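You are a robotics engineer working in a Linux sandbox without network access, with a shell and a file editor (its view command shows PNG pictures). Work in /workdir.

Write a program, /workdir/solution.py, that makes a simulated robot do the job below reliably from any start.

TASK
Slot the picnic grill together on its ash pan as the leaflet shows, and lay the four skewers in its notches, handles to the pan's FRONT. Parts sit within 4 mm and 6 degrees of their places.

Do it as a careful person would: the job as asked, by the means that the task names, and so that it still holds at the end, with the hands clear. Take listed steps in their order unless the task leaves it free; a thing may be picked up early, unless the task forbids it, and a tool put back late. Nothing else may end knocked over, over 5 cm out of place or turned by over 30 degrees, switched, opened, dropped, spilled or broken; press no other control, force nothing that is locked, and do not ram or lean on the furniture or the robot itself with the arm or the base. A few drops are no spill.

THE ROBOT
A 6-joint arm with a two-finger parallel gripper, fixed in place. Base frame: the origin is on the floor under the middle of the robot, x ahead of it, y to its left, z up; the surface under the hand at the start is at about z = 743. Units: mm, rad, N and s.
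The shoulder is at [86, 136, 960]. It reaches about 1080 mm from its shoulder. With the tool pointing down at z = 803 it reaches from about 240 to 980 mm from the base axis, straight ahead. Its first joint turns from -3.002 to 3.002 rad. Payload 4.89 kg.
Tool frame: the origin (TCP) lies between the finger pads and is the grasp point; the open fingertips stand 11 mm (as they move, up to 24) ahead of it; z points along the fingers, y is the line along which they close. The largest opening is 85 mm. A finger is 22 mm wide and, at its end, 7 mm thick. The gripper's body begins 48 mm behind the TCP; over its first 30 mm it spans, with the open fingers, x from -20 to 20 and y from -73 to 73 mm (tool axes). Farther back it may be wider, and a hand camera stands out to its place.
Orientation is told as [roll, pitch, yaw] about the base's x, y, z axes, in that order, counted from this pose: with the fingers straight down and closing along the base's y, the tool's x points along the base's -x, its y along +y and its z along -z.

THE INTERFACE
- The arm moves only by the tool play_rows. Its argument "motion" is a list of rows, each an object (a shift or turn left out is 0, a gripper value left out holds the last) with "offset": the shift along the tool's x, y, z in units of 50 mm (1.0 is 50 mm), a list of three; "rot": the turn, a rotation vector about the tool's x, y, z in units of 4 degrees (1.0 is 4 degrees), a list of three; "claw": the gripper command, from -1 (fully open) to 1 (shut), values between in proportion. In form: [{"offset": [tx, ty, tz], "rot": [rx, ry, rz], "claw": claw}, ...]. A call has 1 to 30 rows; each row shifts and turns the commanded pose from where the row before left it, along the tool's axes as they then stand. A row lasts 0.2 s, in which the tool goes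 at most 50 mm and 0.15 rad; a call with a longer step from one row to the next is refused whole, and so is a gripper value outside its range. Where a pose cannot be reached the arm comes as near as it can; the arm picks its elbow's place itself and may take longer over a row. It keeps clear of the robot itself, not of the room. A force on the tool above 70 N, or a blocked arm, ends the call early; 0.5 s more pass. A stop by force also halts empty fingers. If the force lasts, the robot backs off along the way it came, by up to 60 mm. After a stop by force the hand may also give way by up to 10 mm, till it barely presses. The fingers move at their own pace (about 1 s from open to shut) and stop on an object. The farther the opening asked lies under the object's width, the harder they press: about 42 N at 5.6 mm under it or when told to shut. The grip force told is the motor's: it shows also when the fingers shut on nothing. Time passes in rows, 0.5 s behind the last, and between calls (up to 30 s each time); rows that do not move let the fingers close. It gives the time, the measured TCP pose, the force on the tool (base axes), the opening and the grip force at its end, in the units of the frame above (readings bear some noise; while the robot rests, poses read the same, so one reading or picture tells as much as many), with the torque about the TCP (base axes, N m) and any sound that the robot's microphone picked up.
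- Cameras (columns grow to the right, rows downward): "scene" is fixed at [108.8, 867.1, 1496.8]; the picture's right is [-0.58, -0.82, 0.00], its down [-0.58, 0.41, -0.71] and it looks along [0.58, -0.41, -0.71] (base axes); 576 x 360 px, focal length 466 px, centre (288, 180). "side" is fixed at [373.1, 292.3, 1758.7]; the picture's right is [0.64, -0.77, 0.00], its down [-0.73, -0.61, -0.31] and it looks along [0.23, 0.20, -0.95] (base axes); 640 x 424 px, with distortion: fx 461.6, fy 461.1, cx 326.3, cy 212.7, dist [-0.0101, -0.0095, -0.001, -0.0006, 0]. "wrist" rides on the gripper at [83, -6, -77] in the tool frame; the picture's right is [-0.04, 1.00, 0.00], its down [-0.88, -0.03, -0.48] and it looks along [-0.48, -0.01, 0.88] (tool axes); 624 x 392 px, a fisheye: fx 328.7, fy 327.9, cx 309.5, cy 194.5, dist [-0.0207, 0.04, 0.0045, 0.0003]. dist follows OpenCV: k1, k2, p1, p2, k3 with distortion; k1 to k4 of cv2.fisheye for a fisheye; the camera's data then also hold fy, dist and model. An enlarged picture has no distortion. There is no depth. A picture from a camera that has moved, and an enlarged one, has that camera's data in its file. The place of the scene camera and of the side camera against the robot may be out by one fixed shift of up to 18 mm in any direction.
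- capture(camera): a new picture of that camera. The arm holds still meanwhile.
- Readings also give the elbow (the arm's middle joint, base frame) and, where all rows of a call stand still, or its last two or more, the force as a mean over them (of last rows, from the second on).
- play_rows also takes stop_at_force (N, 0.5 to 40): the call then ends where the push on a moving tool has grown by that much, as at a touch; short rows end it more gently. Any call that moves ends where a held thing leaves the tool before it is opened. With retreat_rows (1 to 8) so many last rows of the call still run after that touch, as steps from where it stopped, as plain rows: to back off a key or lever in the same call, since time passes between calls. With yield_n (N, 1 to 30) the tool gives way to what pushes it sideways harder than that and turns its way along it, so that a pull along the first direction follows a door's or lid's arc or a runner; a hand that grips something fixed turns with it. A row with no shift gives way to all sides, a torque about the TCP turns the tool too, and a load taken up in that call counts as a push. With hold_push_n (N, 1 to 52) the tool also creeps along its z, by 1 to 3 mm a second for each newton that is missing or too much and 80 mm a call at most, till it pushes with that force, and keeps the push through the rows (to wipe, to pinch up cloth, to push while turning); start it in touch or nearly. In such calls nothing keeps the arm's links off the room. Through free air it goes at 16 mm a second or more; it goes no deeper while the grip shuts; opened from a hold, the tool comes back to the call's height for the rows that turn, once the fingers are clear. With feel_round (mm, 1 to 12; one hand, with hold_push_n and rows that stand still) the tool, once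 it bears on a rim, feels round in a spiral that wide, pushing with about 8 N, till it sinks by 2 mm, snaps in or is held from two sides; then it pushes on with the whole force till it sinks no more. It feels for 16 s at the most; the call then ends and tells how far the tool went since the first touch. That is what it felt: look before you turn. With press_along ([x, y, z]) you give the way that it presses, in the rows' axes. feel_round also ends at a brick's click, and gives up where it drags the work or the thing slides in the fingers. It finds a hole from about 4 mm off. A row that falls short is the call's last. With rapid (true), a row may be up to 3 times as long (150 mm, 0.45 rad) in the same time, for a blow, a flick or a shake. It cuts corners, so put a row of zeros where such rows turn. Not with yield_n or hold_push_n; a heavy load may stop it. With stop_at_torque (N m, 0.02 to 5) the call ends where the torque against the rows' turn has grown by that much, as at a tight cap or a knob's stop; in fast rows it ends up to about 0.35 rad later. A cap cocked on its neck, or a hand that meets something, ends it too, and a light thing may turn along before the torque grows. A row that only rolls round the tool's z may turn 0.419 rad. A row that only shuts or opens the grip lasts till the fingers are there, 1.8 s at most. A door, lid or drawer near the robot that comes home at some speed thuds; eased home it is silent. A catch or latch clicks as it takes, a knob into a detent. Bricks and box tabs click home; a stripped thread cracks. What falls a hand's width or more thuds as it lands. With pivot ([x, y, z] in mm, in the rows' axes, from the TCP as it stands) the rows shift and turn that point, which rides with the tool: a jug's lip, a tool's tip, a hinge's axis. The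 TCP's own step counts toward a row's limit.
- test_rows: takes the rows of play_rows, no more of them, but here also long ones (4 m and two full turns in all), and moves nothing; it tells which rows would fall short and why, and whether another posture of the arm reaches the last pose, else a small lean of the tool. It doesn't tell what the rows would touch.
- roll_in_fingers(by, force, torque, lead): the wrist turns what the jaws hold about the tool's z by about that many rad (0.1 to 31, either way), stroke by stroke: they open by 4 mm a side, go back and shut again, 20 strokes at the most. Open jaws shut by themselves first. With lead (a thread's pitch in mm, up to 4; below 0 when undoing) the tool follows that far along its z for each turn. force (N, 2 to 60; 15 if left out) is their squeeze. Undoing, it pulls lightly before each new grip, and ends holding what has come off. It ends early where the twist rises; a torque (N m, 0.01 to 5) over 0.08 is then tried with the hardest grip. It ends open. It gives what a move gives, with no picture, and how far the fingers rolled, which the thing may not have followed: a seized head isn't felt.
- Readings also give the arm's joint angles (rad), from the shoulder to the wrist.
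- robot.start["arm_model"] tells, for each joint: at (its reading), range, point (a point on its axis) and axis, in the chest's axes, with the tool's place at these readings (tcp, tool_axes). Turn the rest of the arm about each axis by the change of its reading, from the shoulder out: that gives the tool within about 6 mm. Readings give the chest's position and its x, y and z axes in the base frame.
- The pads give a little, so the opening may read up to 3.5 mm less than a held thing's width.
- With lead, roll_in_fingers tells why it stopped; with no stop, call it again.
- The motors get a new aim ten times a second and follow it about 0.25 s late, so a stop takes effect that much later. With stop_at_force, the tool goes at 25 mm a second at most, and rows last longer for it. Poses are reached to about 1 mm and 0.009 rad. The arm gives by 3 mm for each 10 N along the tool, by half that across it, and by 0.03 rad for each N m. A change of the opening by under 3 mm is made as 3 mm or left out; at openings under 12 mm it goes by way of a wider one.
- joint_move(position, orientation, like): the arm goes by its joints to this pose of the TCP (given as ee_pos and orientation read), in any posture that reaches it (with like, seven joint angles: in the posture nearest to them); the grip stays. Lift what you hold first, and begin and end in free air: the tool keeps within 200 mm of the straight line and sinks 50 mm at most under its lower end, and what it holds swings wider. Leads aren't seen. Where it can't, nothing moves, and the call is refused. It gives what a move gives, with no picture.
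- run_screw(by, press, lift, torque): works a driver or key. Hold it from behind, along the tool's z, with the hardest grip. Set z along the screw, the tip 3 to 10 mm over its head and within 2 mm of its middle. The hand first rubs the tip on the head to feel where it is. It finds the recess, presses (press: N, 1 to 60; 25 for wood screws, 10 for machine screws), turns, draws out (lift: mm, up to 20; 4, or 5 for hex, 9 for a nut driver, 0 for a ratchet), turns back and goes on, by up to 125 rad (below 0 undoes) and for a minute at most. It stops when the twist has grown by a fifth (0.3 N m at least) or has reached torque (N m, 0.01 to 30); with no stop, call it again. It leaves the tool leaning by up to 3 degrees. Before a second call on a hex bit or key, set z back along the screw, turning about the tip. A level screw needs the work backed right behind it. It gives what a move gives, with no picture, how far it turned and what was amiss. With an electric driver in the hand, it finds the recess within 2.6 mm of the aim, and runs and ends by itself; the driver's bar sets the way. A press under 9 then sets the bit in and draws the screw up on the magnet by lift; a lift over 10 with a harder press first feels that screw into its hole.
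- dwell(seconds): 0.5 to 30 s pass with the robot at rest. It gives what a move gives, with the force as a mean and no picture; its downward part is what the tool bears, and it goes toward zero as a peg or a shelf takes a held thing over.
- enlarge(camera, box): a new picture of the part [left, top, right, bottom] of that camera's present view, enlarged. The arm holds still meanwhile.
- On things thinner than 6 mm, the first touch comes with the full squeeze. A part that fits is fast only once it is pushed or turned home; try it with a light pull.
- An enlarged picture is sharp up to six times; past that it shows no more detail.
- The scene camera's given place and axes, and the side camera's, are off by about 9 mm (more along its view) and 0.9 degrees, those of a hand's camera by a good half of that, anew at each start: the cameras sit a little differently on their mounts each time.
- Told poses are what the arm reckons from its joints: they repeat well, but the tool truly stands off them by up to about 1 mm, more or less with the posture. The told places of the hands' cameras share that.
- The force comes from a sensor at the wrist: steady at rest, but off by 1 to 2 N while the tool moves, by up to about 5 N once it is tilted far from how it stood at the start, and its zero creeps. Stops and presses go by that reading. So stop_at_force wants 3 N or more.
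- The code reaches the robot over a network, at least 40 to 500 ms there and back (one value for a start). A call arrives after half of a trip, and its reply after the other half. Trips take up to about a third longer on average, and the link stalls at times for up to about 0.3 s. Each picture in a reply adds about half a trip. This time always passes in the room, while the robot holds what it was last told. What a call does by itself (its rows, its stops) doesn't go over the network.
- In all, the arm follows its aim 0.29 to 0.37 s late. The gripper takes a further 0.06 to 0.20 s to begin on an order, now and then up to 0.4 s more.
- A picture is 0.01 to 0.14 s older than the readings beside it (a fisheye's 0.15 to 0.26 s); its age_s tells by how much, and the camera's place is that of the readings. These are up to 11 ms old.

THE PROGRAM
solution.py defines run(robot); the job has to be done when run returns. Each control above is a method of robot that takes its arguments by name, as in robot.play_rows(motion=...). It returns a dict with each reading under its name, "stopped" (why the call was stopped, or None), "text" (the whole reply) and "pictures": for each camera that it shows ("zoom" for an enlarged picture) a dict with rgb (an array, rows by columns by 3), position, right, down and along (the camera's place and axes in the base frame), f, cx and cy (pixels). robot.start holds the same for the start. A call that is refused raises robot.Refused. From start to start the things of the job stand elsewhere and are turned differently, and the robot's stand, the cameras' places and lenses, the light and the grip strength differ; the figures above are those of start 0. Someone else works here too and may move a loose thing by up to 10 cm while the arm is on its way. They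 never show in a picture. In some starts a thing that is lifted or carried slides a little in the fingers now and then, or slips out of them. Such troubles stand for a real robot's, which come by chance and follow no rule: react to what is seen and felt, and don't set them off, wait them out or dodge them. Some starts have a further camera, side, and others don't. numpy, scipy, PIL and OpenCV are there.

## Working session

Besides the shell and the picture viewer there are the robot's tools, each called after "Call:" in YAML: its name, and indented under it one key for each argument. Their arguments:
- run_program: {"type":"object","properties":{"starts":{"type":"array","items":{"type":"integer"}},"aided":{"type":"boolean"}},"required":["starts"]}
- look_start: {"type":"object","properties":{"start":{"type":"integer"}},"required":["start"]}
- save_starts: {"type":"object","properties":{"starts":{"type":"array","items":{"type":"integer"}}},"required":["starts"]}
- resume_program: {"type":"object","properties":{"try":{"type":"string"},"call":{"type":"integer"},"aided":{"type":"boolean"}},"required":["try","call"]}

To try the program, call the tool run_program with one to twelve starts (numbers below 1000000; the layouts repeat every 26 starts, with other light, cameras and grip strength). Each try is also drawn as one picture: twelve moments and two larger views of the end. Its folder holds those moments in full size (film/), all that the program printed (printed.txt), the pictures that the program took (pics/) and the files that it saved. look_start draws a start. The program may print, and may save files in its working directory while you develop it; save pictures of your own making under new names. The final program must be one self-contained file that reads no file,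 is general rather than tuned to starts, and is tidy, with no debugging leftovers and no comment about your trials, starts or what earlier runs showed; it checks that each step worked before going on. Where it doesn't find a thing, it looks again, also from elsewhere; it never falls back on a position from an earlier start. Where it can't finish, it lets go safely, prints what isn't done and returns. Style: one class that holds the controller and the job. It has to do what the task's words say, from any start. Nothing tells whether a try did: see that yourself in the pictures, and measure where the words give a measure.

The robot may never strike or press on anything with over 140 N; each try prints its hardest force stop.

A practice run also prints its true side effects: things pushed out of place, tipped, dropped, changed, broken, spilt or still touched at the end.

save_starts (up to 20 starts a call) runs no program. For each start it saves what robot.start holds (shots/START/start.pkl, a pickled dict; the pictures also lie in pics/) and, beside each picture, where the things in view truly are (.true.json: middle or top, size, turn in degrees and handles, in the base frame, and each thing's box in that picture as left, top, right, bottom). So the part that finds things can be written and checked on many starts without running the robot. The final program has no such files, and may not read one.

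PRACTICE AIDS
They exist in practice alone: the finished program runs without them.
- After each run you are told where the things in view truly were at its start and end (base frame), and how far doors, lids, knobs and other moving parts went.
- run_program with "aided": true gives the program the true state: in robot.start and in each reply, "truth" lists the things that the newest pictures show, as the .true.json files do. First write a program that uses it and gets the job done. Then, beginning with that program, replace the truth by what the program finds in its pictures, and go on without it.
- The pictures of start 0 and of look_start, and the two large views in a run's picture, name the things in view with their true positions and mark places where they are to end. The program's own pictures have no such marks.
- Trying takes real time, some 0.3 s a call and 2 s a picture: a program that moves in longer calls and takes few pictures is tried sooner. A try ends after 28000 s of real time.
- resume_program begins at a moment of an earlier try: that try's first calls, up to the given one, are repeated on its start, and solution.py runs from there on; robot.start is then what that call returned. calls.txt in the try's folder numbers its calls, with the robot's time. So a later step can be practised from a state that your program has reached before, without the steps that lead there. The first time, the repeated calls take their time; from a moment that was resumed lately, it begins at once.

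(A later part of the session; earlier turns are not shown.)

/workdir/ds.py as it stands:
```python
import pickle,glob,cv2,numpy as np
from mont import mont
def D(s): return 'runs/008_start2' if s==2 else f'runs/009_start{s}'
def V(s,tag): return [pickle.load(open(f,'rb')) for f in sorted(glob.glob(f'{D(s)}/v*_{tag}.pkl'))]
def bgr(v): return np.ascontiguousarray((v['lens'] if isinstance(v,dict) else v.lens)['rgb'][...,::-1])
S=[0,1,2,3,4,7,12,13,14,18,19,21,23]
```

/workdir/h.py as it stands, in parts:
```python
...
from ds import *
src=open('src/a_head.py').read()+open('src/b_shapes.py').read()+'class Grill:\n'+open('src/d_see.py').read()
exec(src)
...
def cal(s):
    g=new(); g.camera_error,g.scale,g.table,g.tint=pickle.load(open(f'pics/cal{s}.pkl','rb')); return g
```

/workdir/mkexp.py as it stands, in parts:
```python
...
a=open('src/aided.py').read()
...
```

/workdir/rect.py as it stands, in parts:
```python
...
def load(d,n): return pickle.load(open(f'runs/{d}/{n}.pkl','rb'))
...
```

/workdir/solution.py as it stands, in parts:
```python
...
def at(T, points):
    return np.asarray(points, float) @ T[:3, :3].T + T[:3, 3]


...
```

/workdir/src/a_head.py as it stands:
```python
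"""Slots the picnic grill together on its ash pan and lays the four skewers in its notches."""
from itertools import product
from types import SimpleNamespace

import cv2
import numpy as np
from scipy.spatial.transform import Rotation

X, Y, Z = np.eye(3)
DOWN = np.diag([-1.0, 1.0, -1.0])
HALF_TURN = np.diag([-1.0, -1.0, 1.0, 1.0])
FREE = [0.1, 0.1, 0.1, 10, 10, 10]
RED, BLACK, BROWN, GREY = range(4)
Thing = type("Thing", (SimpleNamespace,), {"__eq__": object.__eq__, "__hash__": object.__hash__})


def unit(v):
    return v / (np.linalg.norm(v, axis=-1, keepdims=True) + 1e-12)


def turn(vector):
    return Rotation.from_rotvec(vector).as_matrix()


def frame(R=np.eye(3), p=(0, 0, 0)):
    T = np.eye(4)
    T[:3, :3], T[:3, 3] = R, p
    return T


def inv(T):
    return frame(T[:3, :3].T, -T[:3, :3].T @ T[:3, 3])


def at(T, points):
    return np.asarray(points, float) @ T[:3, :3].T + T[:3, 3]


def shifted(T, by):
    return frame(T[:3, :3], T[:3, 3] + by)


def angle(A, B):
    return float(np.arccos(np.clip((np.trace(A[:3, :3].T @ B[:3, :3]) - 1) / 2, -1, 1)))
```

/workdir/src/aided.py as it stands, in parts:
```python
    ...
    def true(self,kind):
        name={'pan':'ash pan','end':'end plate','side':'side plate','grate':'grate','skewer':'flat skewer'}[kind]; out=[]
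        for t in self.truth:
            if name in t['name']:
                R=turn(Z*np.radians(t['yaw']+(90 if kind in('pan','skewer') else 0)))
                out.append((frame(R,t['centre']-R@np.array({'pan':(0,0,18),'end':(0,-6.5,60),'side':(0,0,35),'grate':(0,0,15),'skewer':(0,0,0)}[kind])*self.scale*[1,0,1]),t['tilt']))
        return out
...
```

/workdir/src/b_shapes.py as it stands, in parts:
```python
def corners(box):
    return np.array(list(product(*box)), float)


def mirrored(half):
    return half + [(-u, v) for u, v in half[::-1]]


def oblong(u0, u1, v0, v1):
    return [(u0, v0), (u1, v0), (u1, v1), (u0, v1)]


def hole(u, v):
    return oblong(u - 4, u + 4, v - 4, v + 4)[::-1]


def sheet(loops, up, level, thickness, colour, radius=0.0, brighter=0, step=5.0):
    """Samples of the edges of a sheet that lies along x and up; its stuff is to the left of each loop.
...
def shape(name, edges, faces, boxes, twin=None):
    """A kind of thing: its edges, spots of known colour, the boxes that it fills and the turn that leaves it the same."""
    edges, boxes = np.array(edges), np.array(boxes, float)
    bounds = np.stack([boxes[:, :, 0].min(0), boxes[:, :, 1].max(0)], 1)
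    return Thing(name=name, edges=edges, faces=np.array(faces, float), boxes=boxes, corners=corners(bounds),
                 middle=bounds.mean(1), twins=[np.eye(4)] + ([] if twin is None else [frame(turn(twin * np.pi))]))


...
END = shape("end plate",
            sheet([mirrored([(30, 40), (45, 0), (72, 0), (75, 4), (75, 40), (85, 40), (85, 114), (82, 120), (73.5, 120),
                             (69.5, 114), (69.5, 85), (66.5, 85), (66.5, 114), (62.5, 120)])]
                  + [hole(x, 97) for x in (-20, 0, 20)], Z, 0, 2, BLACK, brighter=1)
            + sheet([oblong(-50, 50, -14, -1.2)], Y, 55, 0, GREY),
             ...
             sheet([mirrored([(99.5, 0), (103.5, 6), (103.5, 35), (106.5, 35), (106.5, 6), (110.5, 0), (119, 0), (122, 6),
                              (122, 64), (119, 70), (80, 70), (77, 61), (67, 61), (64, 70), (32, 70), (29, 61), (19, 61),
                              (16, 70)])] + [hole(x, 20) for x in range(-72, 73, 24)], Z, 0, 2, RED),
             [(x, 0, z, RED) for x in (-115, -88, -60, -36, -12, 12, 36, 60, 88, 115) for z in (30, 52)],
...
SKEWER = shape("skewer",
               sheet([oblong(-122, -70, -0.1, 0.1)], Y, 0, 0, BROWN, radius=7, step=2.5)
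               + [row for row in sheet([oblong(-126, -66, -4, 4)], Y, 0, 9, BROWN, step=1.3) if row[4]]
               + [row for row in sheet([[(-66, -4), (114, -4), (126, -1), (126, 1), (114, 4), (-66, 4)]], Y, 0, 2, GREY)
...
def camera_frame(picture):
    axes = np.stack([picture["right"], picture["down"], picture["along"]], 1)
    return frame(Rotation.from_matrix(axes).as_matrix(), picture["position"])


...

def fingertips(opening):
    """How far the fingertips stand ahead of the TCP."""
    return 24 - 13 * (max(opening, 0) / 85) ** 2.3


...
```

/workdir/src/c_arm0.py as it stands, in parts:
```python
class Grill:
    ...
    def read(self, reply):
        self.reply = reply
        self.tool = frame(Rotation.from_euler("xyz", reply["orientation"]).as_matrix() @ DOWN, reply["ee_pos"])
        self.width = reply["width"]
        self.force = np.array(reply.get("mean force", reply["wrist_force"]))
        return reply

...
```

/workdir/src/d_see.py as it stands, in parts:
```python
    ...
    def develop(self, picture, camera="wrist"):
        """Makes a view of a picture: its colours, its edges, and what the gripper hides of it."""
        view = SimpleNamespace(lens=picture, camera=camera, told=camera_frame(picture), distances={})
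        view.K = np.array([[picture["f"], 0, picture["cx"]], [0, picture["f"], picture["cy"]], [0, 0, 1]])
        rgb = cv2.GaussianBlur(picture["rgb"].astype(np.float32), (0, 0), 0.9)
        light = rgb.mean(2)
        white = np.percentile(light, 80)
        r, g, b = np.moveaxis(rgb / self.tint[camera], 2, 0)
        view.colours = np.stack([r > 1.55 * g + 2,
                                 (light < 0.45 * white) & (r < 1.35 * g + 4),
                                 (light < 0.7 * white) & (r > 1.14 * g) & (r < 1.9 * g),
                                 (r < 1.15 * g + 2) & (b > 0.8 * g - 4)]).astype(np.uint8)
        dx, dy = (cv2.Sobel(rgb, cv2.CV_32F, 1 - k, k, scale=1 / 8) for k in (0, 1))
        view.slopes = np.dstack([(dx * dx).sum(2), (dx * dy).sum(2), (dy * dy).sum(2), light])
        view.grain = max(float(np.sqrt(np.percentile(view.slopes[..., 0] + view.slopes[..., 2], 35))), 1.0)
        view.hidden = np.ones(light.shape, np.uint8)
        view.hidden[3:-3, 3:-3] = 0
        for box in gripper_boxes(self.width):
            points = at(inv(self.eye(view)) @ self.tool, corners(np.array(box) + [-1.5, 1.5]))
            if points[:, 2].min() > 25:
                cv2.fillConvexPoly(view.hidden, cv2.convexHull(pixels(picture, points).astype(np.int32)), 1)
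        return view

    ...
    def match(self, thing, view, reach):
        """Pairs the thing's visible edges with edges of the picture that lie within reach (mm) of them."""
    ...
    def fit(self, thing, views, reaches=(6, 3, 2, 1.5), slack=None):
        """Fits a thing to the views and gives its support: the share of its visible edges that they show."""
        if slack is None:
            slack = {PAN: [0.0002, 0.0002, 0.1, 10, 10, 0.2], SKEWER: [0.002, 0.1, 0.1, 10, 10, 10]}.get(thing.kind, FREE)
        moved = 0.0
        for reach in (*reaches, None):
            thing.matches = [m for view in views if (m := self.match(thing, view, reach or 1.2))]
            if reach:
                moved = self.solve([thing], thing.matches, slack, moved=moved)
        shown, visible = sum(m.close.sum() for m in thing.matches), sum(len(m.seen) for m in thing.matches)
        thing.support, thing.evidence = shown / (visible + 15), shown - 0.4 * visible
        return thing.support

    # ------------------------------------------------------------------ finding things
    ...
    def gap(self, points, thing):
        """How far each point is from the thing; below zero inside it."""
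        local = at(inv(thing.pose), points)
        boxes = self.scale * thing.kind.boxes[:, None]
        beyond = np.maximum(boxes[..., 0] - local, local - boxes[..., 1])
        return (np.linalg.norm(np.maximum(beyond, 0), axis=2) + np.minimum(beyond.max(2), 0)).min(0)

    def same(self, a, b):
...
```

View /workdir/pics/a.png

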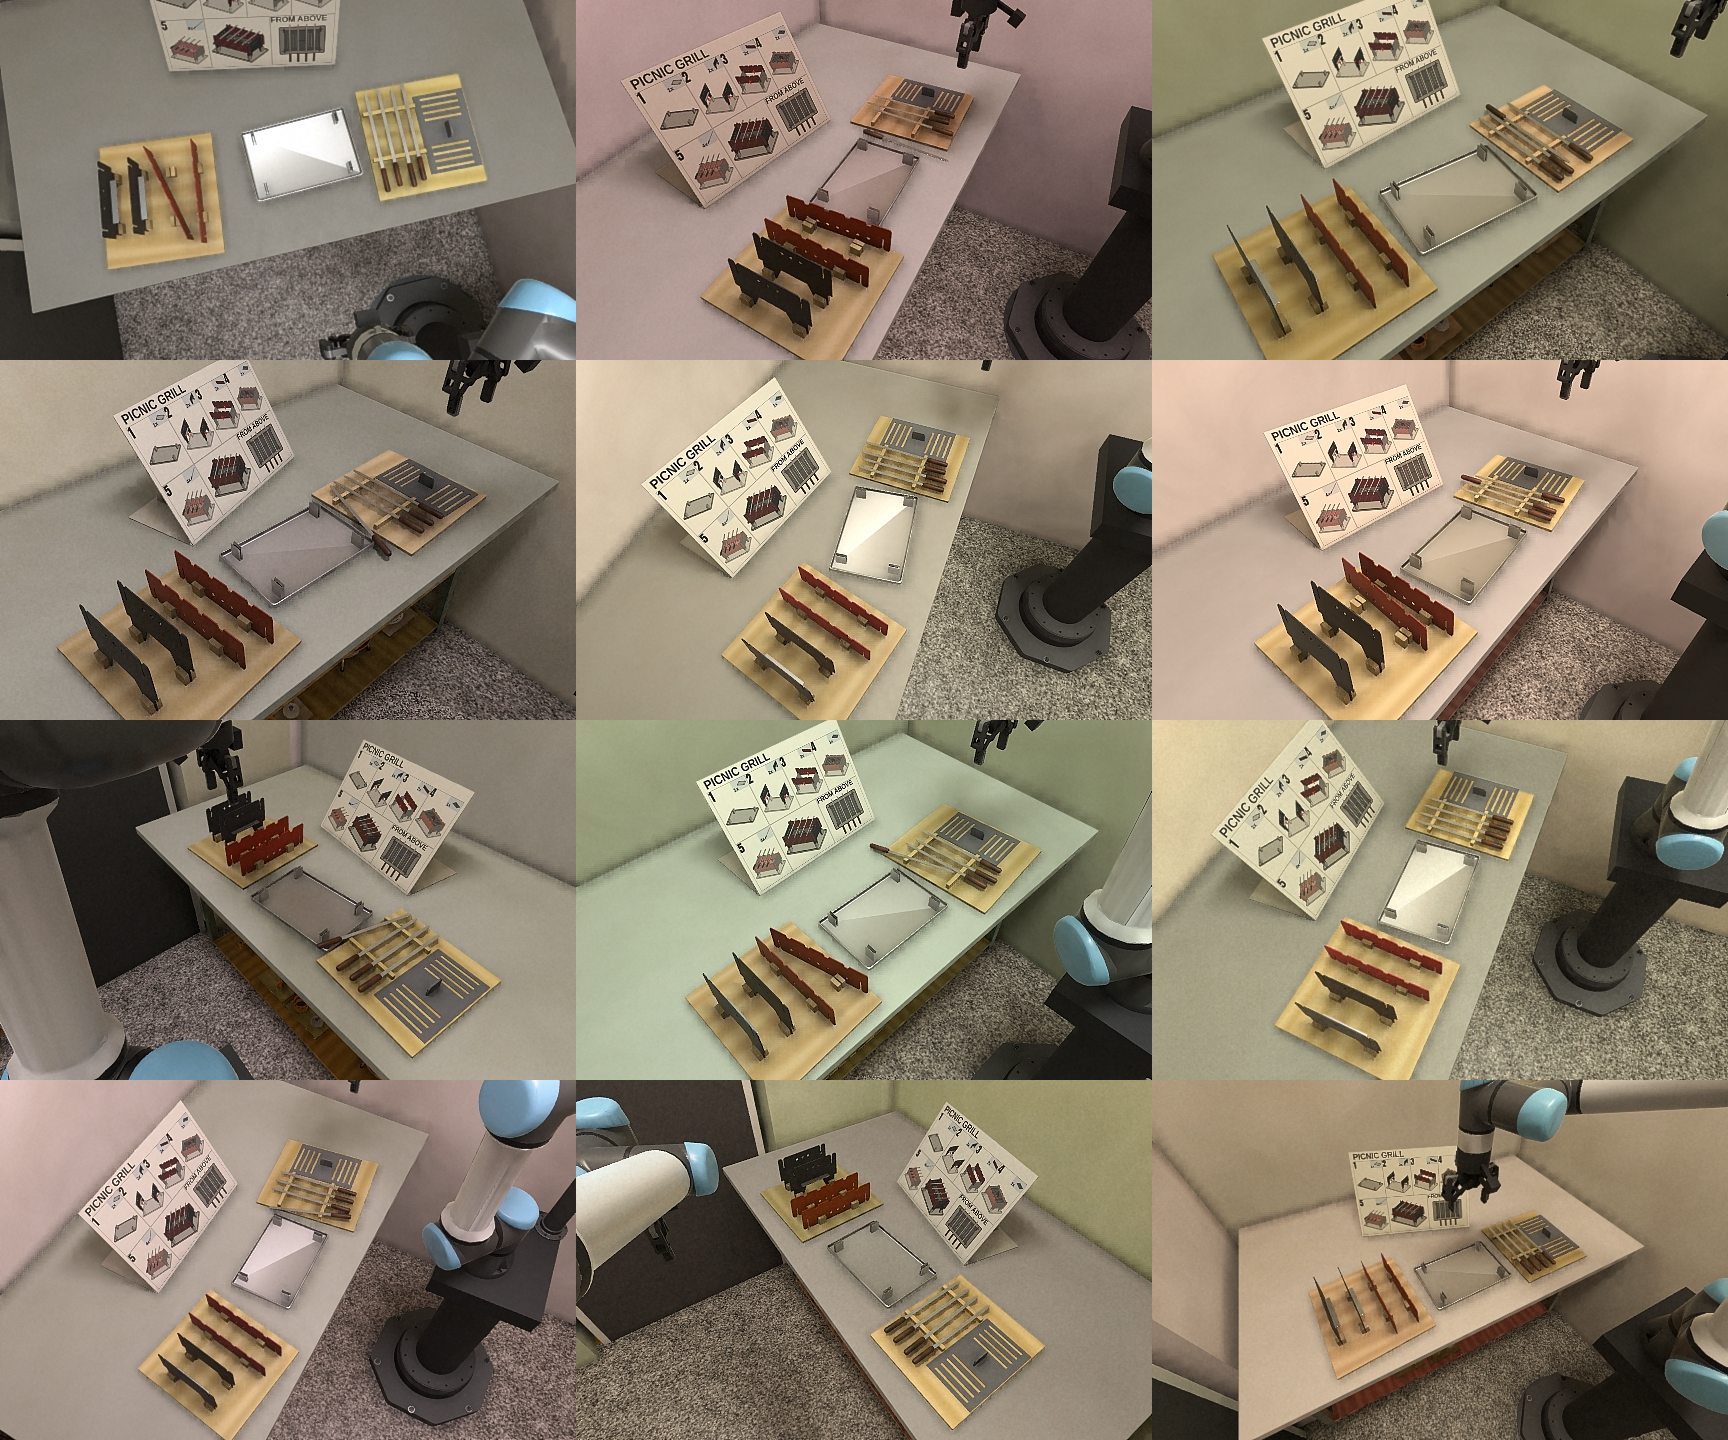

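```bash
cd /workdir && python3 - <<'E'
import re,glob,numpy as np
for f in sorted(glob.glob('runs/009*/printed.txt')):
    kind=None; g=None
    for l in open(f):
        m=re.match(r'(end|side|grate|skewer) t',l)
        if m: kind=m.group(1)
        m=re.match(r'\s+(grip|carry|seated) t (\S+) inhand \[(.*?)\] yaw (\S+) tilt (\S+) w (\S+)(.*)',l)
        if m:
            v=np.array(m.group(3).split(),float)
            if m.group(1)=='grip': g=v; gt=float(m.group(5))
            elif m.group(1)=='carry' and (np.linalg.norm(v-g)>2.5 or abs(float(m.group(5))-gt)>2): print(f[9:16],kind,m.group(2),(v-g).round(1),'yaw',m.group(4),'tilt',gt,m.group(5),'w',m.group(6),m.group(7))
E
python3 - <<'E'
import pickle,numpy as np
exec(open('/workdir/src/a_head.py').read()+open('/workdir/src/b_shapes.py').read())
for s in list(range(26))+[1000,1001,1002]:
    r=pickle.load(open(f'/workdir/shots/{s}/start.pkl','rb'))
    tool=frame(Rotation.from_euler("xyz", r["orientation"]).as_matrix() @ DOWN, r["ee_pos"])
    print(s,(inv(tool)@camera_frame(r['pictures']['wrist']))[:3,3].round(),np.round(r['pictures']['scene']['position']),r['pictures']['scene'].get('model'),round(r['pictures']['scene']['f']),np.round(r['pictures']['side']['position']) if 'side' in r['pictures'] else '',r['pictures']['wrist'].get('model'),r['pictures']['wrist']['rgb'].shape[:2],round(r['pictures']['wrist']['f']),np.round(r['ee_pos']))
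E
```

```text
start0/ end 58.9 [ 0.   6.2 -0.5] yaw 0.2 tilt 7.0 0 w 2.0  [ 3.3  0.1 -0.8] [-0.07, 0.91, 0.1]
start0/ skewer 246.9 [-117.1   61.9  -23.9] yaw 155.3 tilt 22.0 22 w 0.0  [-0.5 -0.8 -1. ] [0.12, -0.07, 0.02]
start0/ skewer 267.2 [ 16.1 -11.7  25.8] yaw 1.8 tilt 22.0 29 w 14.4  [0.8 0.1 0.1] [-0.11, -0.02, 0.05]
start0/ skewer 296.9 [ 5.2  1.  21.9] yaw 3.0 tilt 22.0 23 w 14.4  [-0.1 -0.1 -1.6] [0.05, 0.0, 0.0]
start1/ end 62.4 [-4.   0.8 -5.7] yaw 0.2 tilt 2.0 5 w 2.1  [ 0.6 -1.5 -1.5] [0.17, 0.17, 0.25]
start1/ end 117.5 [-19.9   3.    9.4] yaw -1.0 tilt 2.0 38 w 2.1  [-0.1  0.7 -2.3] [-0.11, 0.02, 0.03]
start1/ side 215.7 [  -3.4 -128.   -49.7] yaw 177.1 tilt 47.0 4 w 0.0  [0.2 0.3 0.4] [-0.06, 0.03, 0.01]
start12 end 59.2 [-1.5  6.7 -9.8] yaw 0.1 tilt 8.0 0 w 1.9  [ 0.3 -0.8 -2.2] [0.1, 0.06, 0.08]
start12 end 115.9 [ 1.000e-01 -1.457e+02 -9.540e+01] yaw 179.9 tilt 31.0 1 w 0.0  [ 0.4  0.  -0.7] [-0.02, 0.11, -0.02]
start12 side 167.8 [ -2.6 142.4 -73.1] yaw 0.3 tilt 41.0 3 w 0.0  [0.1 0.4 0.5] [-0.05, 0.01, 0.01]
start12 grate 198.1 [ 0.3 -0.6 -3.2] yaw 0.2 tilt 0.0 0 w 4.1  [ 0.  -0.7 -4. ] [0.12, -0.01, 0.01]
start13 side 153.7 [  3.5 136.5 -79.1] yaw -0.2 tilt 46.0 0 w 0.0  [-0.2  0.4 -0.6] [-0.07, -0.04, -0.03]
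start14 skewer 273.7 [ 0.4  0.4 -1.2] yaw -0.2 tilt 0.0 3 w 14.4  [-0.1 -0.4 -0.5] [0.05, -0.01, -0.01]
start14 skewer 305.2 [  -0.5  -61.6 -140.7] yaw 176.9 tilt 0.0 180 w 0.0  [ 0.  -0.1 -0.5] [0.02, -0.01, 0.02]
start18 end 109.6 [-1.1  2.3  0.5] yaw 0.0 tilt 2.0 1 w 1.9  [-0.5  0.3 -2.7] [-0.01, -0.07, 0.02]
start18 skewer 254.2 [  40.7 -240.3  -68.8] yaw -22.0 tilt 1.0 1 w 0.0  [-0.1 -0.1 -0.6] [0.02, -0.02, 0.02]
start19 end 57.0 [1.1 3.  0. ] yaw 0.1 tilt 2.0 1 w 2.0  [ 0.7  0.7 -1.6] [-0.11, 0.08, 0.01]
start19 end 92.7 [-0.8  2.9 -0.7] yaw 0.0 tilt 2.0 1 w 2.0  [ 0.1 -0.2 -1.4] [0.03, 0.02, 0.04]
start19 skewer 231.3 [  95.7 -246.  -130.3] yaw -165.1 tilt 7.0 7 w 0.0  [ 0.8 -0.1  0.9] [0.02, 0.11, -0.01]
start21 end 104.4 [1.1 3.2 0.4] yaw -0.0 tilt 4.0 0 w 2.2  [-0.4 -0.5 -2.7] [0.05, -0.07, 0.03]
start21 side 138.5 [-221.2  -56.4 -137.3] yaw -82.0 tilt 52.0 52 w 0.0  [-0.7 -0.4  0.1] [0.04, -0.1, 0.01]
start23 end 98.5 [-0.7  2.7 -0.1] yaw -0.1 tilt 2.0 0 w 1.9  [ 0.6  0.2 -2. ] [-0.02, 0.09, 0.0]
start3/ end 115.2 [-1.7  2.  -2.3] yaw 0.2 tilt 2.0 1 w 1.9  [ 0.   0.2 -1.9] [-0.03, -0.01, 0.01]
start3/ side 165.4 [-136.   -80.6 -104.9] yaw 90.1 tilt 85.0 85 w 0.0  [-0.3  0.6  0.4] [-0.09, -0.05, 0.01]
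start3/ grate 246.7 [ 1.  -0.1 -6.4] yaw 0.2 tilt 0.0 0 w 3.5  [ 0.1 -0.3 -2.7] [0.05, 0.0, 0.01]
start3/ skewer 286.8 [2.4 0.2 0.9] yaw 0.1 tilt 2.0 3 w 13.2  [0.2 0.2 0. ] [-0.03, 0.04, 0.01]
start4/ end 73.7 [-124.    51.9 -191.5] yaw 11.4 tilt 2.0 94 w 0.0  [ 1.2 -1.1  0.1] [0.12, 0.18, 0.06]
start4/ end 110.2 [ 0.4  2.8 -0.6] yaw 0.1 tilt 2.0 1 w 1.9  [-0.9  0.7 -3.3] [-0.12, -0.11, 0.02]
start4/ skewer 331.3 [-10.7  80.  -32.4] yaw -14.0 tilt 10.0 9 w 0.0  [ 0.8  0.  -0.4] [-0.04, 0.12, 0.01]
start4/ skewer 357.9 [ 94.2  22.5 -19.5] yaw -108.0 tilt 10.0 0 w 0.0  [ 0.6  0.5 -0.1] [-0.11, 0.09, 0.0]
start4/ skewer 386.2 [-0.5 -0.3 -0.6] yaw 0.1 tilt 0.0 4 w 14.4  [ 0.2  0.8 -0.9] [-0.15, 0.06, 0.0]
start7/ end 95.0 [-0.3  3.4 -0.5] yaw 0.2 tilt 2.0 1 w 2.1  [ 0.1  0.5 -2.5] [-0.08, 0.0, 0.01]
start7/ skewer 223.6 [   1.5 -231.2 -126. ] yaw -12.1 tilt 1.0 1 w 0.0  [0.6 0.2 0.6] [-0.02, 0.08, -0.01]
0 [ 83.  -7. -77.] [ 109.  867. 1497.] None 466 [ 373.  292. 1759.] fisheye (392, 624) 329 [ 592.   35. 1046.]
1 [ 77.   5. -79.] [ 400.  482. 1797.] None 436  fisheye (392, 624) 307 [ 251.  386. 1008.]
2 [ 82.  -2. -77.] [ 336. -160. 1659.] None 340 [-188.  803. 1083.] fisheye (392, 624) 342 [ 335.  492. 1010.]
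3 [ 76.  -2. -77.] [ 362.  948. 1416.] None 413 [ 422.  328. 1758.] fisheye (392, 624) 331 [555.  75. 976.]
4 [ 77.  -7. -75.] [ 184.  786. 1492.] None 472 [ 295.  199. 2097.] fisheye (392, 624) 348 [ 452.  -68. 1038.]
5 [ 80.  -6. -75.] [ 399.  788. 1607.] None 430 [ 124.  962. 1116.] fisheye (392, 624) 330 [ 585. -207. 1014.]
6 [ 81.  -2. -80.] [-374.  892. 1577.] None 494 [ 401.  173. 1762.] fisheye (392, 624) 311 [ 427.  392. 1007.]
7 [ 76.  -0. -75.] [  84.  735. 1427.] None 478 [ 455.  234. 1798.] fisheye (392, 624) 318 [ 560.   -2. 1038.]
8 [ 80.   4. -76.] [ 247.  838. 1557.] None 398 [  99.  500. 2056.] fisheye (392, 624) 329 [ 620.   92. 1037.]
9 [ 77.  -7. -79.] [ 667.  745. 1640.] None 371 [ -59. -300. 1226.] fisheye (392, 624) 304 [ 536. -160. 1039.]
10 [ 76.   0. -78.] [ 398. -260. 1627.] None 352 [ 154.  383. 2105.] fisheye (392, 624) 334 [ 217.  492. 1066.]
11 [ 83.   4. -79.] [ 306.  719. 1628.] None 462 [  99.  236. 2073.] fisheye (392, 624) 328 [ 282.  373. 1050.]
12 [ 81.  -6. -80.] [ 174.  823. 1520.] None 454 [ 440.  301. 1829.] fisheye (392, 624) 333 [ 396.  184. 1047.]
13 [ 76.   2. -76.] [ 118.  926. 1424.] None 468 [ 891.  481. 1760.] fisheye (392, 624) 336 [ 508.  238. 1002.]
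14 [ 75.   4. -77.] [ 506.  882. 1615.] None 389 [ 470.  260. 1809.] fisheye (392, 624) 336 [ 558. -153.  994.]
15 [ 76.  -7. -75.] [ 271.  926. 1414.] None 443 [ 382.  167. 1796.] fisheye (392, 624) 318 [ 322.  319. 1070.]
16 [ 77.   4. -79.] [ 264.  838. 1461.] None 438 [ 649.  118. 1830.] fisheye (392, 624) 318 [ 477. -197.  985.]
17 [ 76.  -5. -74.] [  94.  890. 1422.] None 406 [ 408.  464. 1800.] fisheye (392, 624) 320 [ 560.  -13. 1053.]
18 [ 85.  -4. -81.] [  76. -203. 1435.] None 380 [ 358.  468. 1793.] fisheye (392, 624) 318 [ 396.  493. 1063.]
19 [ 83.  -5. -79.] [ 138.  677. 1540.] None 422 [ 326.   70. 1786.] fisheye (392, 624) 290 [ 558. -157. 1029.]
20 [ 78.  -5. -81.] [ 318.  919. 1542.] None 400 [ 762.  367. 1786.] fisheye (392, 624) 331 [ 507.  301. 1035.]
21 [ 78.   2. -75.] [  48. -132. 1401.] None 494 [ 461.   94. 1771.] fisheye (392, 624) 299 [ 470.  374. 1053.]
22 [ 77.  -3. -80.] [ 406.  832. 1607.] None 394 [  52.  966. 1152.] fisheye (392, 624) 331 [ 617.  101. 1019.]
23 [ 82.  -4. -75.] [ 224.  864. 1929.] None 494 [ 310.  169. 1780.] fisheye (392, 624) 312 [ 522. -204. 1056.]
24 [ 76.  -5. -77.] [ 238. -161. 1566.] None 378 [ 170.  186. 2121.] fisheye (392, 624) 318 [128. 529. 982.]
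25 [ 78.   3. -78.] [  68.  642. 1445.] None 262 [ 657.  406. 1816.] fisheye (392, 624) 335 [ 544.  328. 1022.]
1000 [ 75.  -1. -76.] [ 265.  747. 1636.] None 422 [ 425.  186. 1821.] fisheye (392, 624) 300 [ 455.   -9. 1018.]
1001 [ 77.  -6. -80.] [   4.  879. 1356.] None 494 [ 371.  359. 1804.] fisheye (392, 624) 338 [388. 444. 996.]
1002 [ 82.  -2. -76.] [ 337.  960. 1469.] None 454 [ 596.  333. 1821.] fisheye (392, 624) 334 [ 416.  250. 1025.]
```

```bash
cd /workdir && df -h . | tail -1; ls runs/009_start1/pics | head -8; python3 - <<'E'
from h import *
for s in S:
    g=cal(s); o=[]
    for d in V(s,'over'):
        rgb=d['lens']['rgb'].reshape(-1,3).astype(float)+1; k=rgb.mean(1)>np.median(rgb.mean(1))
        o.append(np.median(rgb[k]/rgb[k,1:2],0)[[0,2]].round(2))
    print(s,g.tint['wrist'][[0,2]].round(2),*o, V(s,'cal')[0]['lens']['rgb'].shape,round(V(s,'cal')[0]['lens']['f']),V(s,'rack')[0]['lens']['rgb'].shape,round(V(s,'rack')[0]['lens']['f']))
import json
for s in (1,27,53,79,105,0,26,52,78,104,14,1002):
    r=pickle.load(open(f'shots/{s}/start.pkl','rb')); t=json.load(open(f'shots/{s}/pics/000_scene.true.json'))
    t=t if isinstance(t,list) else t['things']
    print(s,np.round(np.array(r['arm_model']['point'][0])+r['chest position']),[(a['centre'],a['yaw'],a['tilt']) for a in t if 'end plate' in a['name'] or 'ash' in a['name']])
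E
```

```text
/dev/vda        252G  3.2G   78G   4% /
000_scene.json
000_scene.png
000_wrist.json
000_wrist.png
003_wrist.json
003_wrist.png
006_wrist.json
006_wrist.png
0 [1.02 0.91] [1.06 0.91] [1.02 0.91] [1.02 0.91] (624, 624, 3) 733 (624, 624, 3) 325
1 [1.02 0.97] [1.1  0.93] [1.09 0.92] [1.1  0.92] (624, 624, 3) 659 (624, 624, 3) 356
2 [1.13 0.9 ] [1.04 0.92] [1.04 0.92] [1.04 0.92] (624, 624, 3) 676 (624, 624, 3) 343
3 [1.17 0.95] [1.06 0.85] [1.04 0.86] [1.04 0.86] (624, 624, 3) 774 (624, 624, 3) 394
4 [1.06 0.85] [1.1  0.91] [1.08 0.92] [1.06 0.92] (624, 624, 3) 648 (624, 624, 3) 330
7 [1.12 0.96] [1.04 0.82] [1.02 0.81] [1.03 0.8 ] (624, 624, 3) 676 (624, 624, 3) 338
12 [1.02 0.84] [1.14 0.87] [1.13 0.87] [1.13 0.86] (624, 624, 3) 636 (624, 624, 3) 329
13 [1.13 0.95] [1.04 0.84] [1.03 0.84] [1.03 0.85] (624, 624, 3) 662 (624, 624, 3) 351
14 [0.98 0.92] [0.92 0.89] [0.92 0.89] [0.92 0.89] (624, 624, 3) 732 (624, 624, 3) 341
18 [1.11 0.93] [1.11 0.86] [1.09 0.86] [1.09 0.86] (624, 624, 3) 633 (624, 624, 3) 320
19 [1.03 0.87] [1.02 0.83] [0.99 0.83] [0.98 0.83] (624, 624, 3) 811 (624, 624, 3) 364
21 [1.09 0.86] [1.1  0.85] [1.09 0.84] [1.08 0.82] (624, 624, 3) 642 (624, 624, 3) 348
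23 [1.11 0.96] [1.08 0.93] [1.06 0.93] [1.06 0.94] (624, 624, 3) 842 (624, 624, 3) 364
1 [ 60.   0. 960.] [([639.0, 414.0, 755.0], -84.0, 0), ([584.0, 855.0, 805.0], -1.0, 1), ([583.0, 791.0, 805.0], -1.0, 1)]
27 [ 60.   0. 960.] [([639.0, 414.0, 755.0], -84.0, 0), ([584.0, 855.0, 805.0], -1.0, 1), ([583.0, 791.0, 805.0], -1.0, 1)]
53 [ 60.   0. 960.] [([639.0, 414.0, 755.0], -84.0, 0), ([584.0, 855.0, 805.0], -1.0, 1), ([583.0, 791.0, 805.0], -1.0, 1)]
79 [ 60.   0. 960.] [([639.0, 414.0, 755.0], -84.0, 0), ([584.0, 855.0, 805.0], -1.0, 1), ([583.0, 791.0, 805.0], -1.0, 1)]
105 [ 60.   0. 960.] [([639.0, 414.0, 755.0], -84.0, 0), ([584.0, 855.0, 805.0], -1.0, 1), ([583.0, 791.0, 805.0], -1.0, 1)]
0 [ 60.   0. 960.] [([692.0, 452.0, 762.0], -81.0, 0), ([623.0, 859.0, 814.0], -173.0, 5), ([632.0, 791.0, 814.0], -173.0, 5)]
26 [ 60.  -0. 960.] [([692.0, 452.0, 762.0], -81.0, 0), ([623.0, 859.0, 814.0], -173.0, 5), ([632.0, 791.0, 814.0], -173.0, 5)]
52 [ 60.  -0. 960.] [([692.0, 452.0, 762.0], -81.0, 0), ([623.0, 859.0, 814.0], -173.0, 5), ([632.0, 791.0, 814.0], -173.0, 5)]
78 [ 60.   0. 960.] [([692.0, 452.0, 762.0], -81.0, 0), ([623.0, 859.0, 814.0], -173.0, 5), ([632.0, 791.0, 814.0], -173.0, 5)]
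104 [ 60.  -0. 960.] [([692.0, 452.0, 762.0], -81.0, 0), ([623.0, 859.0, 814.0], -173.0, 5), ([632.0, 791.0, 814.0], -173.0, 5)]
14 [ 60.  -0. 960.] [([696.0, 329.0, 760.0], -82.0, 0), ([741.0, 752.0, 812.0], -14.0, 1), ([725.0, 687.0, 812.0], -14.0, 1)]
1002 [ 60.  -0. 960.] [([696.0, 329.0, 760.0], -82.0, 0), ([741.0, 751.0, 812.0], -14.0, 1), ([725.0, 686.0, 812.0], -14.0, 1)]
```

```bash
cd /workdir && cp -r src src_ctx2 && python3 - <<'E'
import re
p='src/b_shapes.py'; a=open(p).read()
a=a.replace('''def hole(u, v):
    return oblong(u - 4, u + 4, v - 4, v + 4)[::-1]
''','''def hole(u, v, half):
    return oblong(u - 4, u + 4, v - half, v + half)[::-1]
''')
a=a.replace('''mirrored([(30, 40), (45, 0), (72, 0), (75, 4), (75, 40), (85, 40), (85, 114), (82, 120), (73.5, 120),
                             (69.5, 114), (69.5, 85), (66.5, 85), (66.5, 114), (62.5, 120)])]
                  + [hole(x, 97) for''','''mirrored([(31, 41), (46, 0), (72, 0), (75, 4), (75, 40), (85, 40), (85, 114), (82, 120), (73.5, 120),
                             (70, 114), (70, 85), (66, 85), (66, 114), (62.5, 120)])]
                  + [hole(x, 97, 2.5) for''')
a=a.replace('''(80, 70), (77, 61), (67, 61), (64, 70), (32, 70), (29, 61), (19, 61),
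                              (16, 70)])] + [hole(x, 20) for''','''(79.5, 70), (76.5, 61), (67.5, 61), (64.5, 70), (31.5, 70), (28.5, 61),
                              (19.5, 61), (16.5, 70)])] + [hole(x, 20, 4) for''')
a=a.replace('''               sheet([oblong(-122, -70, -0.1, 0.1)], Y, 0, 0, BROWN, radius=7, step=2.5)
''','''               [row for row in sheet([oblong(-122, -70, -0.1, 0.1)], Y, 0, 0, BROWN, radius=7, step=2.5) if row[3]]
''')
a=a.replace('''    return Thing(name=name, edges=edges, faces=np.array(faces, float), boxes=boxes, corners=corners(bounds),
''','''    cloud = np.vstack([corners([np.linspace(a, b, int((b - a) / 5) + 2) for a, b in box]) for box in boxes])
    return Thing(name=name, edges=edges, faces=np.array(faces, float), boxes=boxes, cloud=cloud, corners=corners(bounds),
''')
a=a.replace('''def mirrored(half):''','''def gaps(points, boxes):
    """How far each point is from the nearest of the boxes; below zero inside one."""
    boxes = np.asarray(boxes, float)[:, None]
    beyond = np.maximum(boxes[..., 0] - points, points - boxes[..., 1])
    return (np.linalg.norm(np.maximum(beyond, 0), axis=2) + np.minimum(beyond.max(2), 0)).min(0)


def mirrored(half):''')
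open(p,'w').write(a)
p='src/d_see.py'; a=open(p).read()
a=a.replace('''        """How far each point is from the thing; below zero inside it."""
        local = at(inv(thing.pose), points)
        boxes = self.scale * thing.kind.boxes[:, None]
        beyond = np.maximum(boxes[..., 0] - local, local - boxes[..., 1])
        return (np.linalg.norm(np.maximum(beyond, 0), axis=2) + np.minimum(beyond.max(2), 0)).min(0)
''','''        return gaps(at(inv(thing.pose), points), self.scale * thing.kind.boxes)
''')
a=a.replace('''        r, g, b = np.moveaxis(rgb / self.tint[camera], 2, 0)
''','''        if camera not in self.tint:
            self.tint[camera] = hue(rgb[light > np.median(light)])
        r, g, b = np.moveaxis(rgb / self.tint[camera], 2, 0)
''')
a=a.replace('''        shown, visible = sum(m.close.sum() for m in thing.matches), sum(len(m.seen) for m in thing.matches)
        thing.support, thing.evidence = shown / (visible + 15), shown - 0.4 * visible
        return thing.support
''','''        shown, visible = np.zeros((2, len(thing.kind.edges)))
        for m in thing.matches:
            shown[m.found[m.close]] += 1
            visible[m.seen] += 1
        main = thing.kind.edges[:, 13] == thing.kind.edges[0, 13]
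        thing.support = min(shown.sum() / (visible.sum() + 15), shown[main].sum() / (visible[main].sum() + 15))
        thing.evidence = shown.sum() - 0.4 * visible.sum()
        return thing.support
''')
open(p,'w').write(a)
a=open('src/b_shapes.py').read()
a=a.replace('''def fingertips(opening):''','''def hue(colours):
    return np.median((colours + 1.0) / (colours[:, 1:2] + 1.0), 0)


def fingertips(opening):''')
open('src/b_shapes.py','w').write(a)
E
python3 t5.py 2>&1 | cut -c1-400; cat runs/009_start4/printed.txt | grep '!!' | cut -c1-300 | head; cat runs/01*/printed.txt runs/009*/printed.txt | grep -E '!!|SHORT' | sed 's/[0-9.]\+/N/g' | cut -c1-260 | sort | uniq -c
```

```text
0 as[-0.2 -0.1 -0.6 y-0.6 t0/0 s0.69] sk[-0.5 0.7 2.0 y0.1 t0/0 s0.44] sk[-0.5 -0.1 0.7 y0.2 t0/0 s0.75] sk[10.3 2.6 6.1 y-1.2 t5/0 s0.24] sk[0.7 -3.5 16.3 y-2.7 t10/0 s0.26] 14
1 as[-0.1 0.8 -0.5 y-0.4 t0/0 s0.78] sk[0.5 -0.1 -0.6 y-0.1 t0/0 s0.79] sk[0.4 -0.2 -0.5 y-0.2 t0/0 s0.00] sk[0.0 -0.4 -1.0 y-0.5 t0/0 s0.74] sk[2.9 -1.7 4.7 y1.6 t5/0 s0.41] 14
2 as[0.3 -0.4 -0.6 y0.4 t0/0 s0.80] sk[-0.2 -1.0 -0.4 y-0.2 t0/0 s0.71] sk[-0.5 -0.7 -0.5 y-0.2 t0/0 s0.79] sk[4.3 1.2 -24.3 y0.1 t2/0 s0.51] sk[-194.8 20.1 -0.5 y179.9 t0/0 s0.70] 13
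3 as[-1.4 0.1 -0.5 y-0.7 t0/0 s0.77] sk[-1.1 0.1 -0.0 y0.3 t0/0 s0.84] sk[-0.0 0.7 0.2 y0.2 t0/0 s0.67] sk[-43.2 -157.8 -14.1 y178.4 t1/0 s0.24] sk[-2.0 -0.3 1.0 y0.0 t1/2 s0.55] 13
4 as[0.2 -0.8 -0.2 y-0.3 t0/0 s0.76] sk[0.5 -0.1 0.2 y-0.0 t0/0 s0.69] sk[2.8 -0.1 0.9 y0.3 t0/0 s0.66] sk[-9.3 0.6 0.5 y0.2 t0/0 s0.36] sk[-1.3 11.1 -23.0 y0.6 t2/0 s0.50] 13
7 as[-0.4 -0.1 0.1 y-0.1 t0/0 s0.79] si[2.1 -7.4 -0.4 y0.7 t15/0 s0.33] sk[-0.7 1.1 0.1 y-0.1 t0/0 s0.70] sk[-0.4 0.7 1.0 y-0.2 t0/0 s0.58] sk[-0.2 0.5 -7.0 y0.0 t1/0 s0.34] sk[-1.7 0.3 11.4 y-0.2 t6/0 s0.55] 12
12 as[0.4 0.4 0.5 y0.8 t0/0 s0.73] sk[0.4 -0.4 1.8 y-0.2 t0/0 s0.76] sk[-1.0 -0.7 2.1 y0.3 t0/0 s0.53] sk[9.1 -6.6 27.6 y-0.0 t2/0 s0.34] sk[-1.2 -0.1 2.5 y0.3 t1/0 s0.65] 12
13 as[-0.7 0.0 -0.5 y-0.1 t0/0 s0.77] sk[-0.7 -1.2 0.0 y0.3 t0/0 s0.76] sk[-0.8 -0.4 1.1 y0.6 t0/0 s0.64] sk[-1.2 -1.1 0.8 y0.2 t0/0 s0.72] sk[-2.0 -2.0 6.8 y-0.6 t4/0 s0.57] 13
14 as[0.3 0.2 -1.1 y1.1 t0/0 s0.81] sk[-0.7 0.3 0.2 y1.0 t0/0 s0.71] sk[-1.7 0.8 0.4 y0.4 t0/0 s0.74] sk[-1.8 0.4 0.3 y1.0 t0/0 s0.69] sk[-0.5 0.7 -0.8 y0.7 t1/0 s0.57] 12
18 as[0.9 0.2 -0.2 y-0.2 t0/0 s0.69] sk[0.3 0.1 1.4 y-0.2 t0/0 s0.68] sk[-0.4 0.7 2.6 y0.3 t1/0 s0.74] sk[-0.1 0.5 1.4 y-0.1 t0/0 s0.72] sk[0.7 -0.1 0.9 y-0.5 t1/1 s0.53] 12
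19 as[-0.9 -1.2 -0.8 y-0.3 t0/0 s0.74] sk[-1.3 0.5 -0.3 y0.4 t0/0 s0.78] sk[-3.9 0.2 0.5 y0.2 t0/0 s0.67] sk[-179.1 -51.8 0.5 y179.4 t0/0 s0.77] sk[-178.3 -53.0 3.6 y-179.9 t2/0 s0.75] 12
21 as[-0.2 0.0 -0.4 y0.3 t0/0 s0.76] sk[-0.2 -0.8 0.2 y-0.0 t0/0 s0.26] sk[-0.4 -0.2 -1.0 y0.4 t0/0 s0.48] sk[0.1 0.3 -0.8 y0.2 t0/0 s0.49] sk[2.3 -2.2 5.5 y1.5 t5/0 s0.39] 12
23 as[-0.1 1.3 -1.0 y-0.4 t0/0 s0.81] sk[1.5 0.8 -0.0 y-0.3 t0/0 s0.83] sk[1.0 0.9 1.6 y0.1 t1/0 s0.47] sk[3.6 1.1 4.2 y0.3 t4/0 s0.39] sk[-184.9 -11.1 0.2 y179.6 t0/0 s0.85] 12
end (0.0, 0.0, 40.0) -1.4 51; end (0.0, 0.0, 0.0) -1.1 18; end (0.0, 0.0, 41.0) -0.5 35; sid (120.5, 0.0, 3.0) -0.5 28; sid (103.5, 0.0, 0.0) -0.5 345; end (0.0, 0.0, 99.5) -3.0 61; gra (0.0, 0.0, 30.0) -4.6 16; 
   !! 73.7 ['stopped in row 10: the held thing left the tool; the commanded pose is now the measured one']
      2    !! N ['heard: thud']
     10    !! N ['heard: thud, thud']
      4    !! N ['stopped in row N: the held thing left the tool; the commanded pose is now the measured one']
      5    !! N ['stops so far: N']
      1    !! N ['stops so far: N, the hardest at N N', 'stopped in row N: the force on the tool passed its limit at N N (the readings are from after the stop); the commanded pose is now the measured one']
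     40    !! N ['stops so far: N, the hardest at N N']
      1    !! N ['the forearm leant on something, up to N N', 'stops so far: N', 'stopped in row N: the arm was blocked (forearm on something outside); the commanded pose is now the measured one']
      4 SHORT t: N
```

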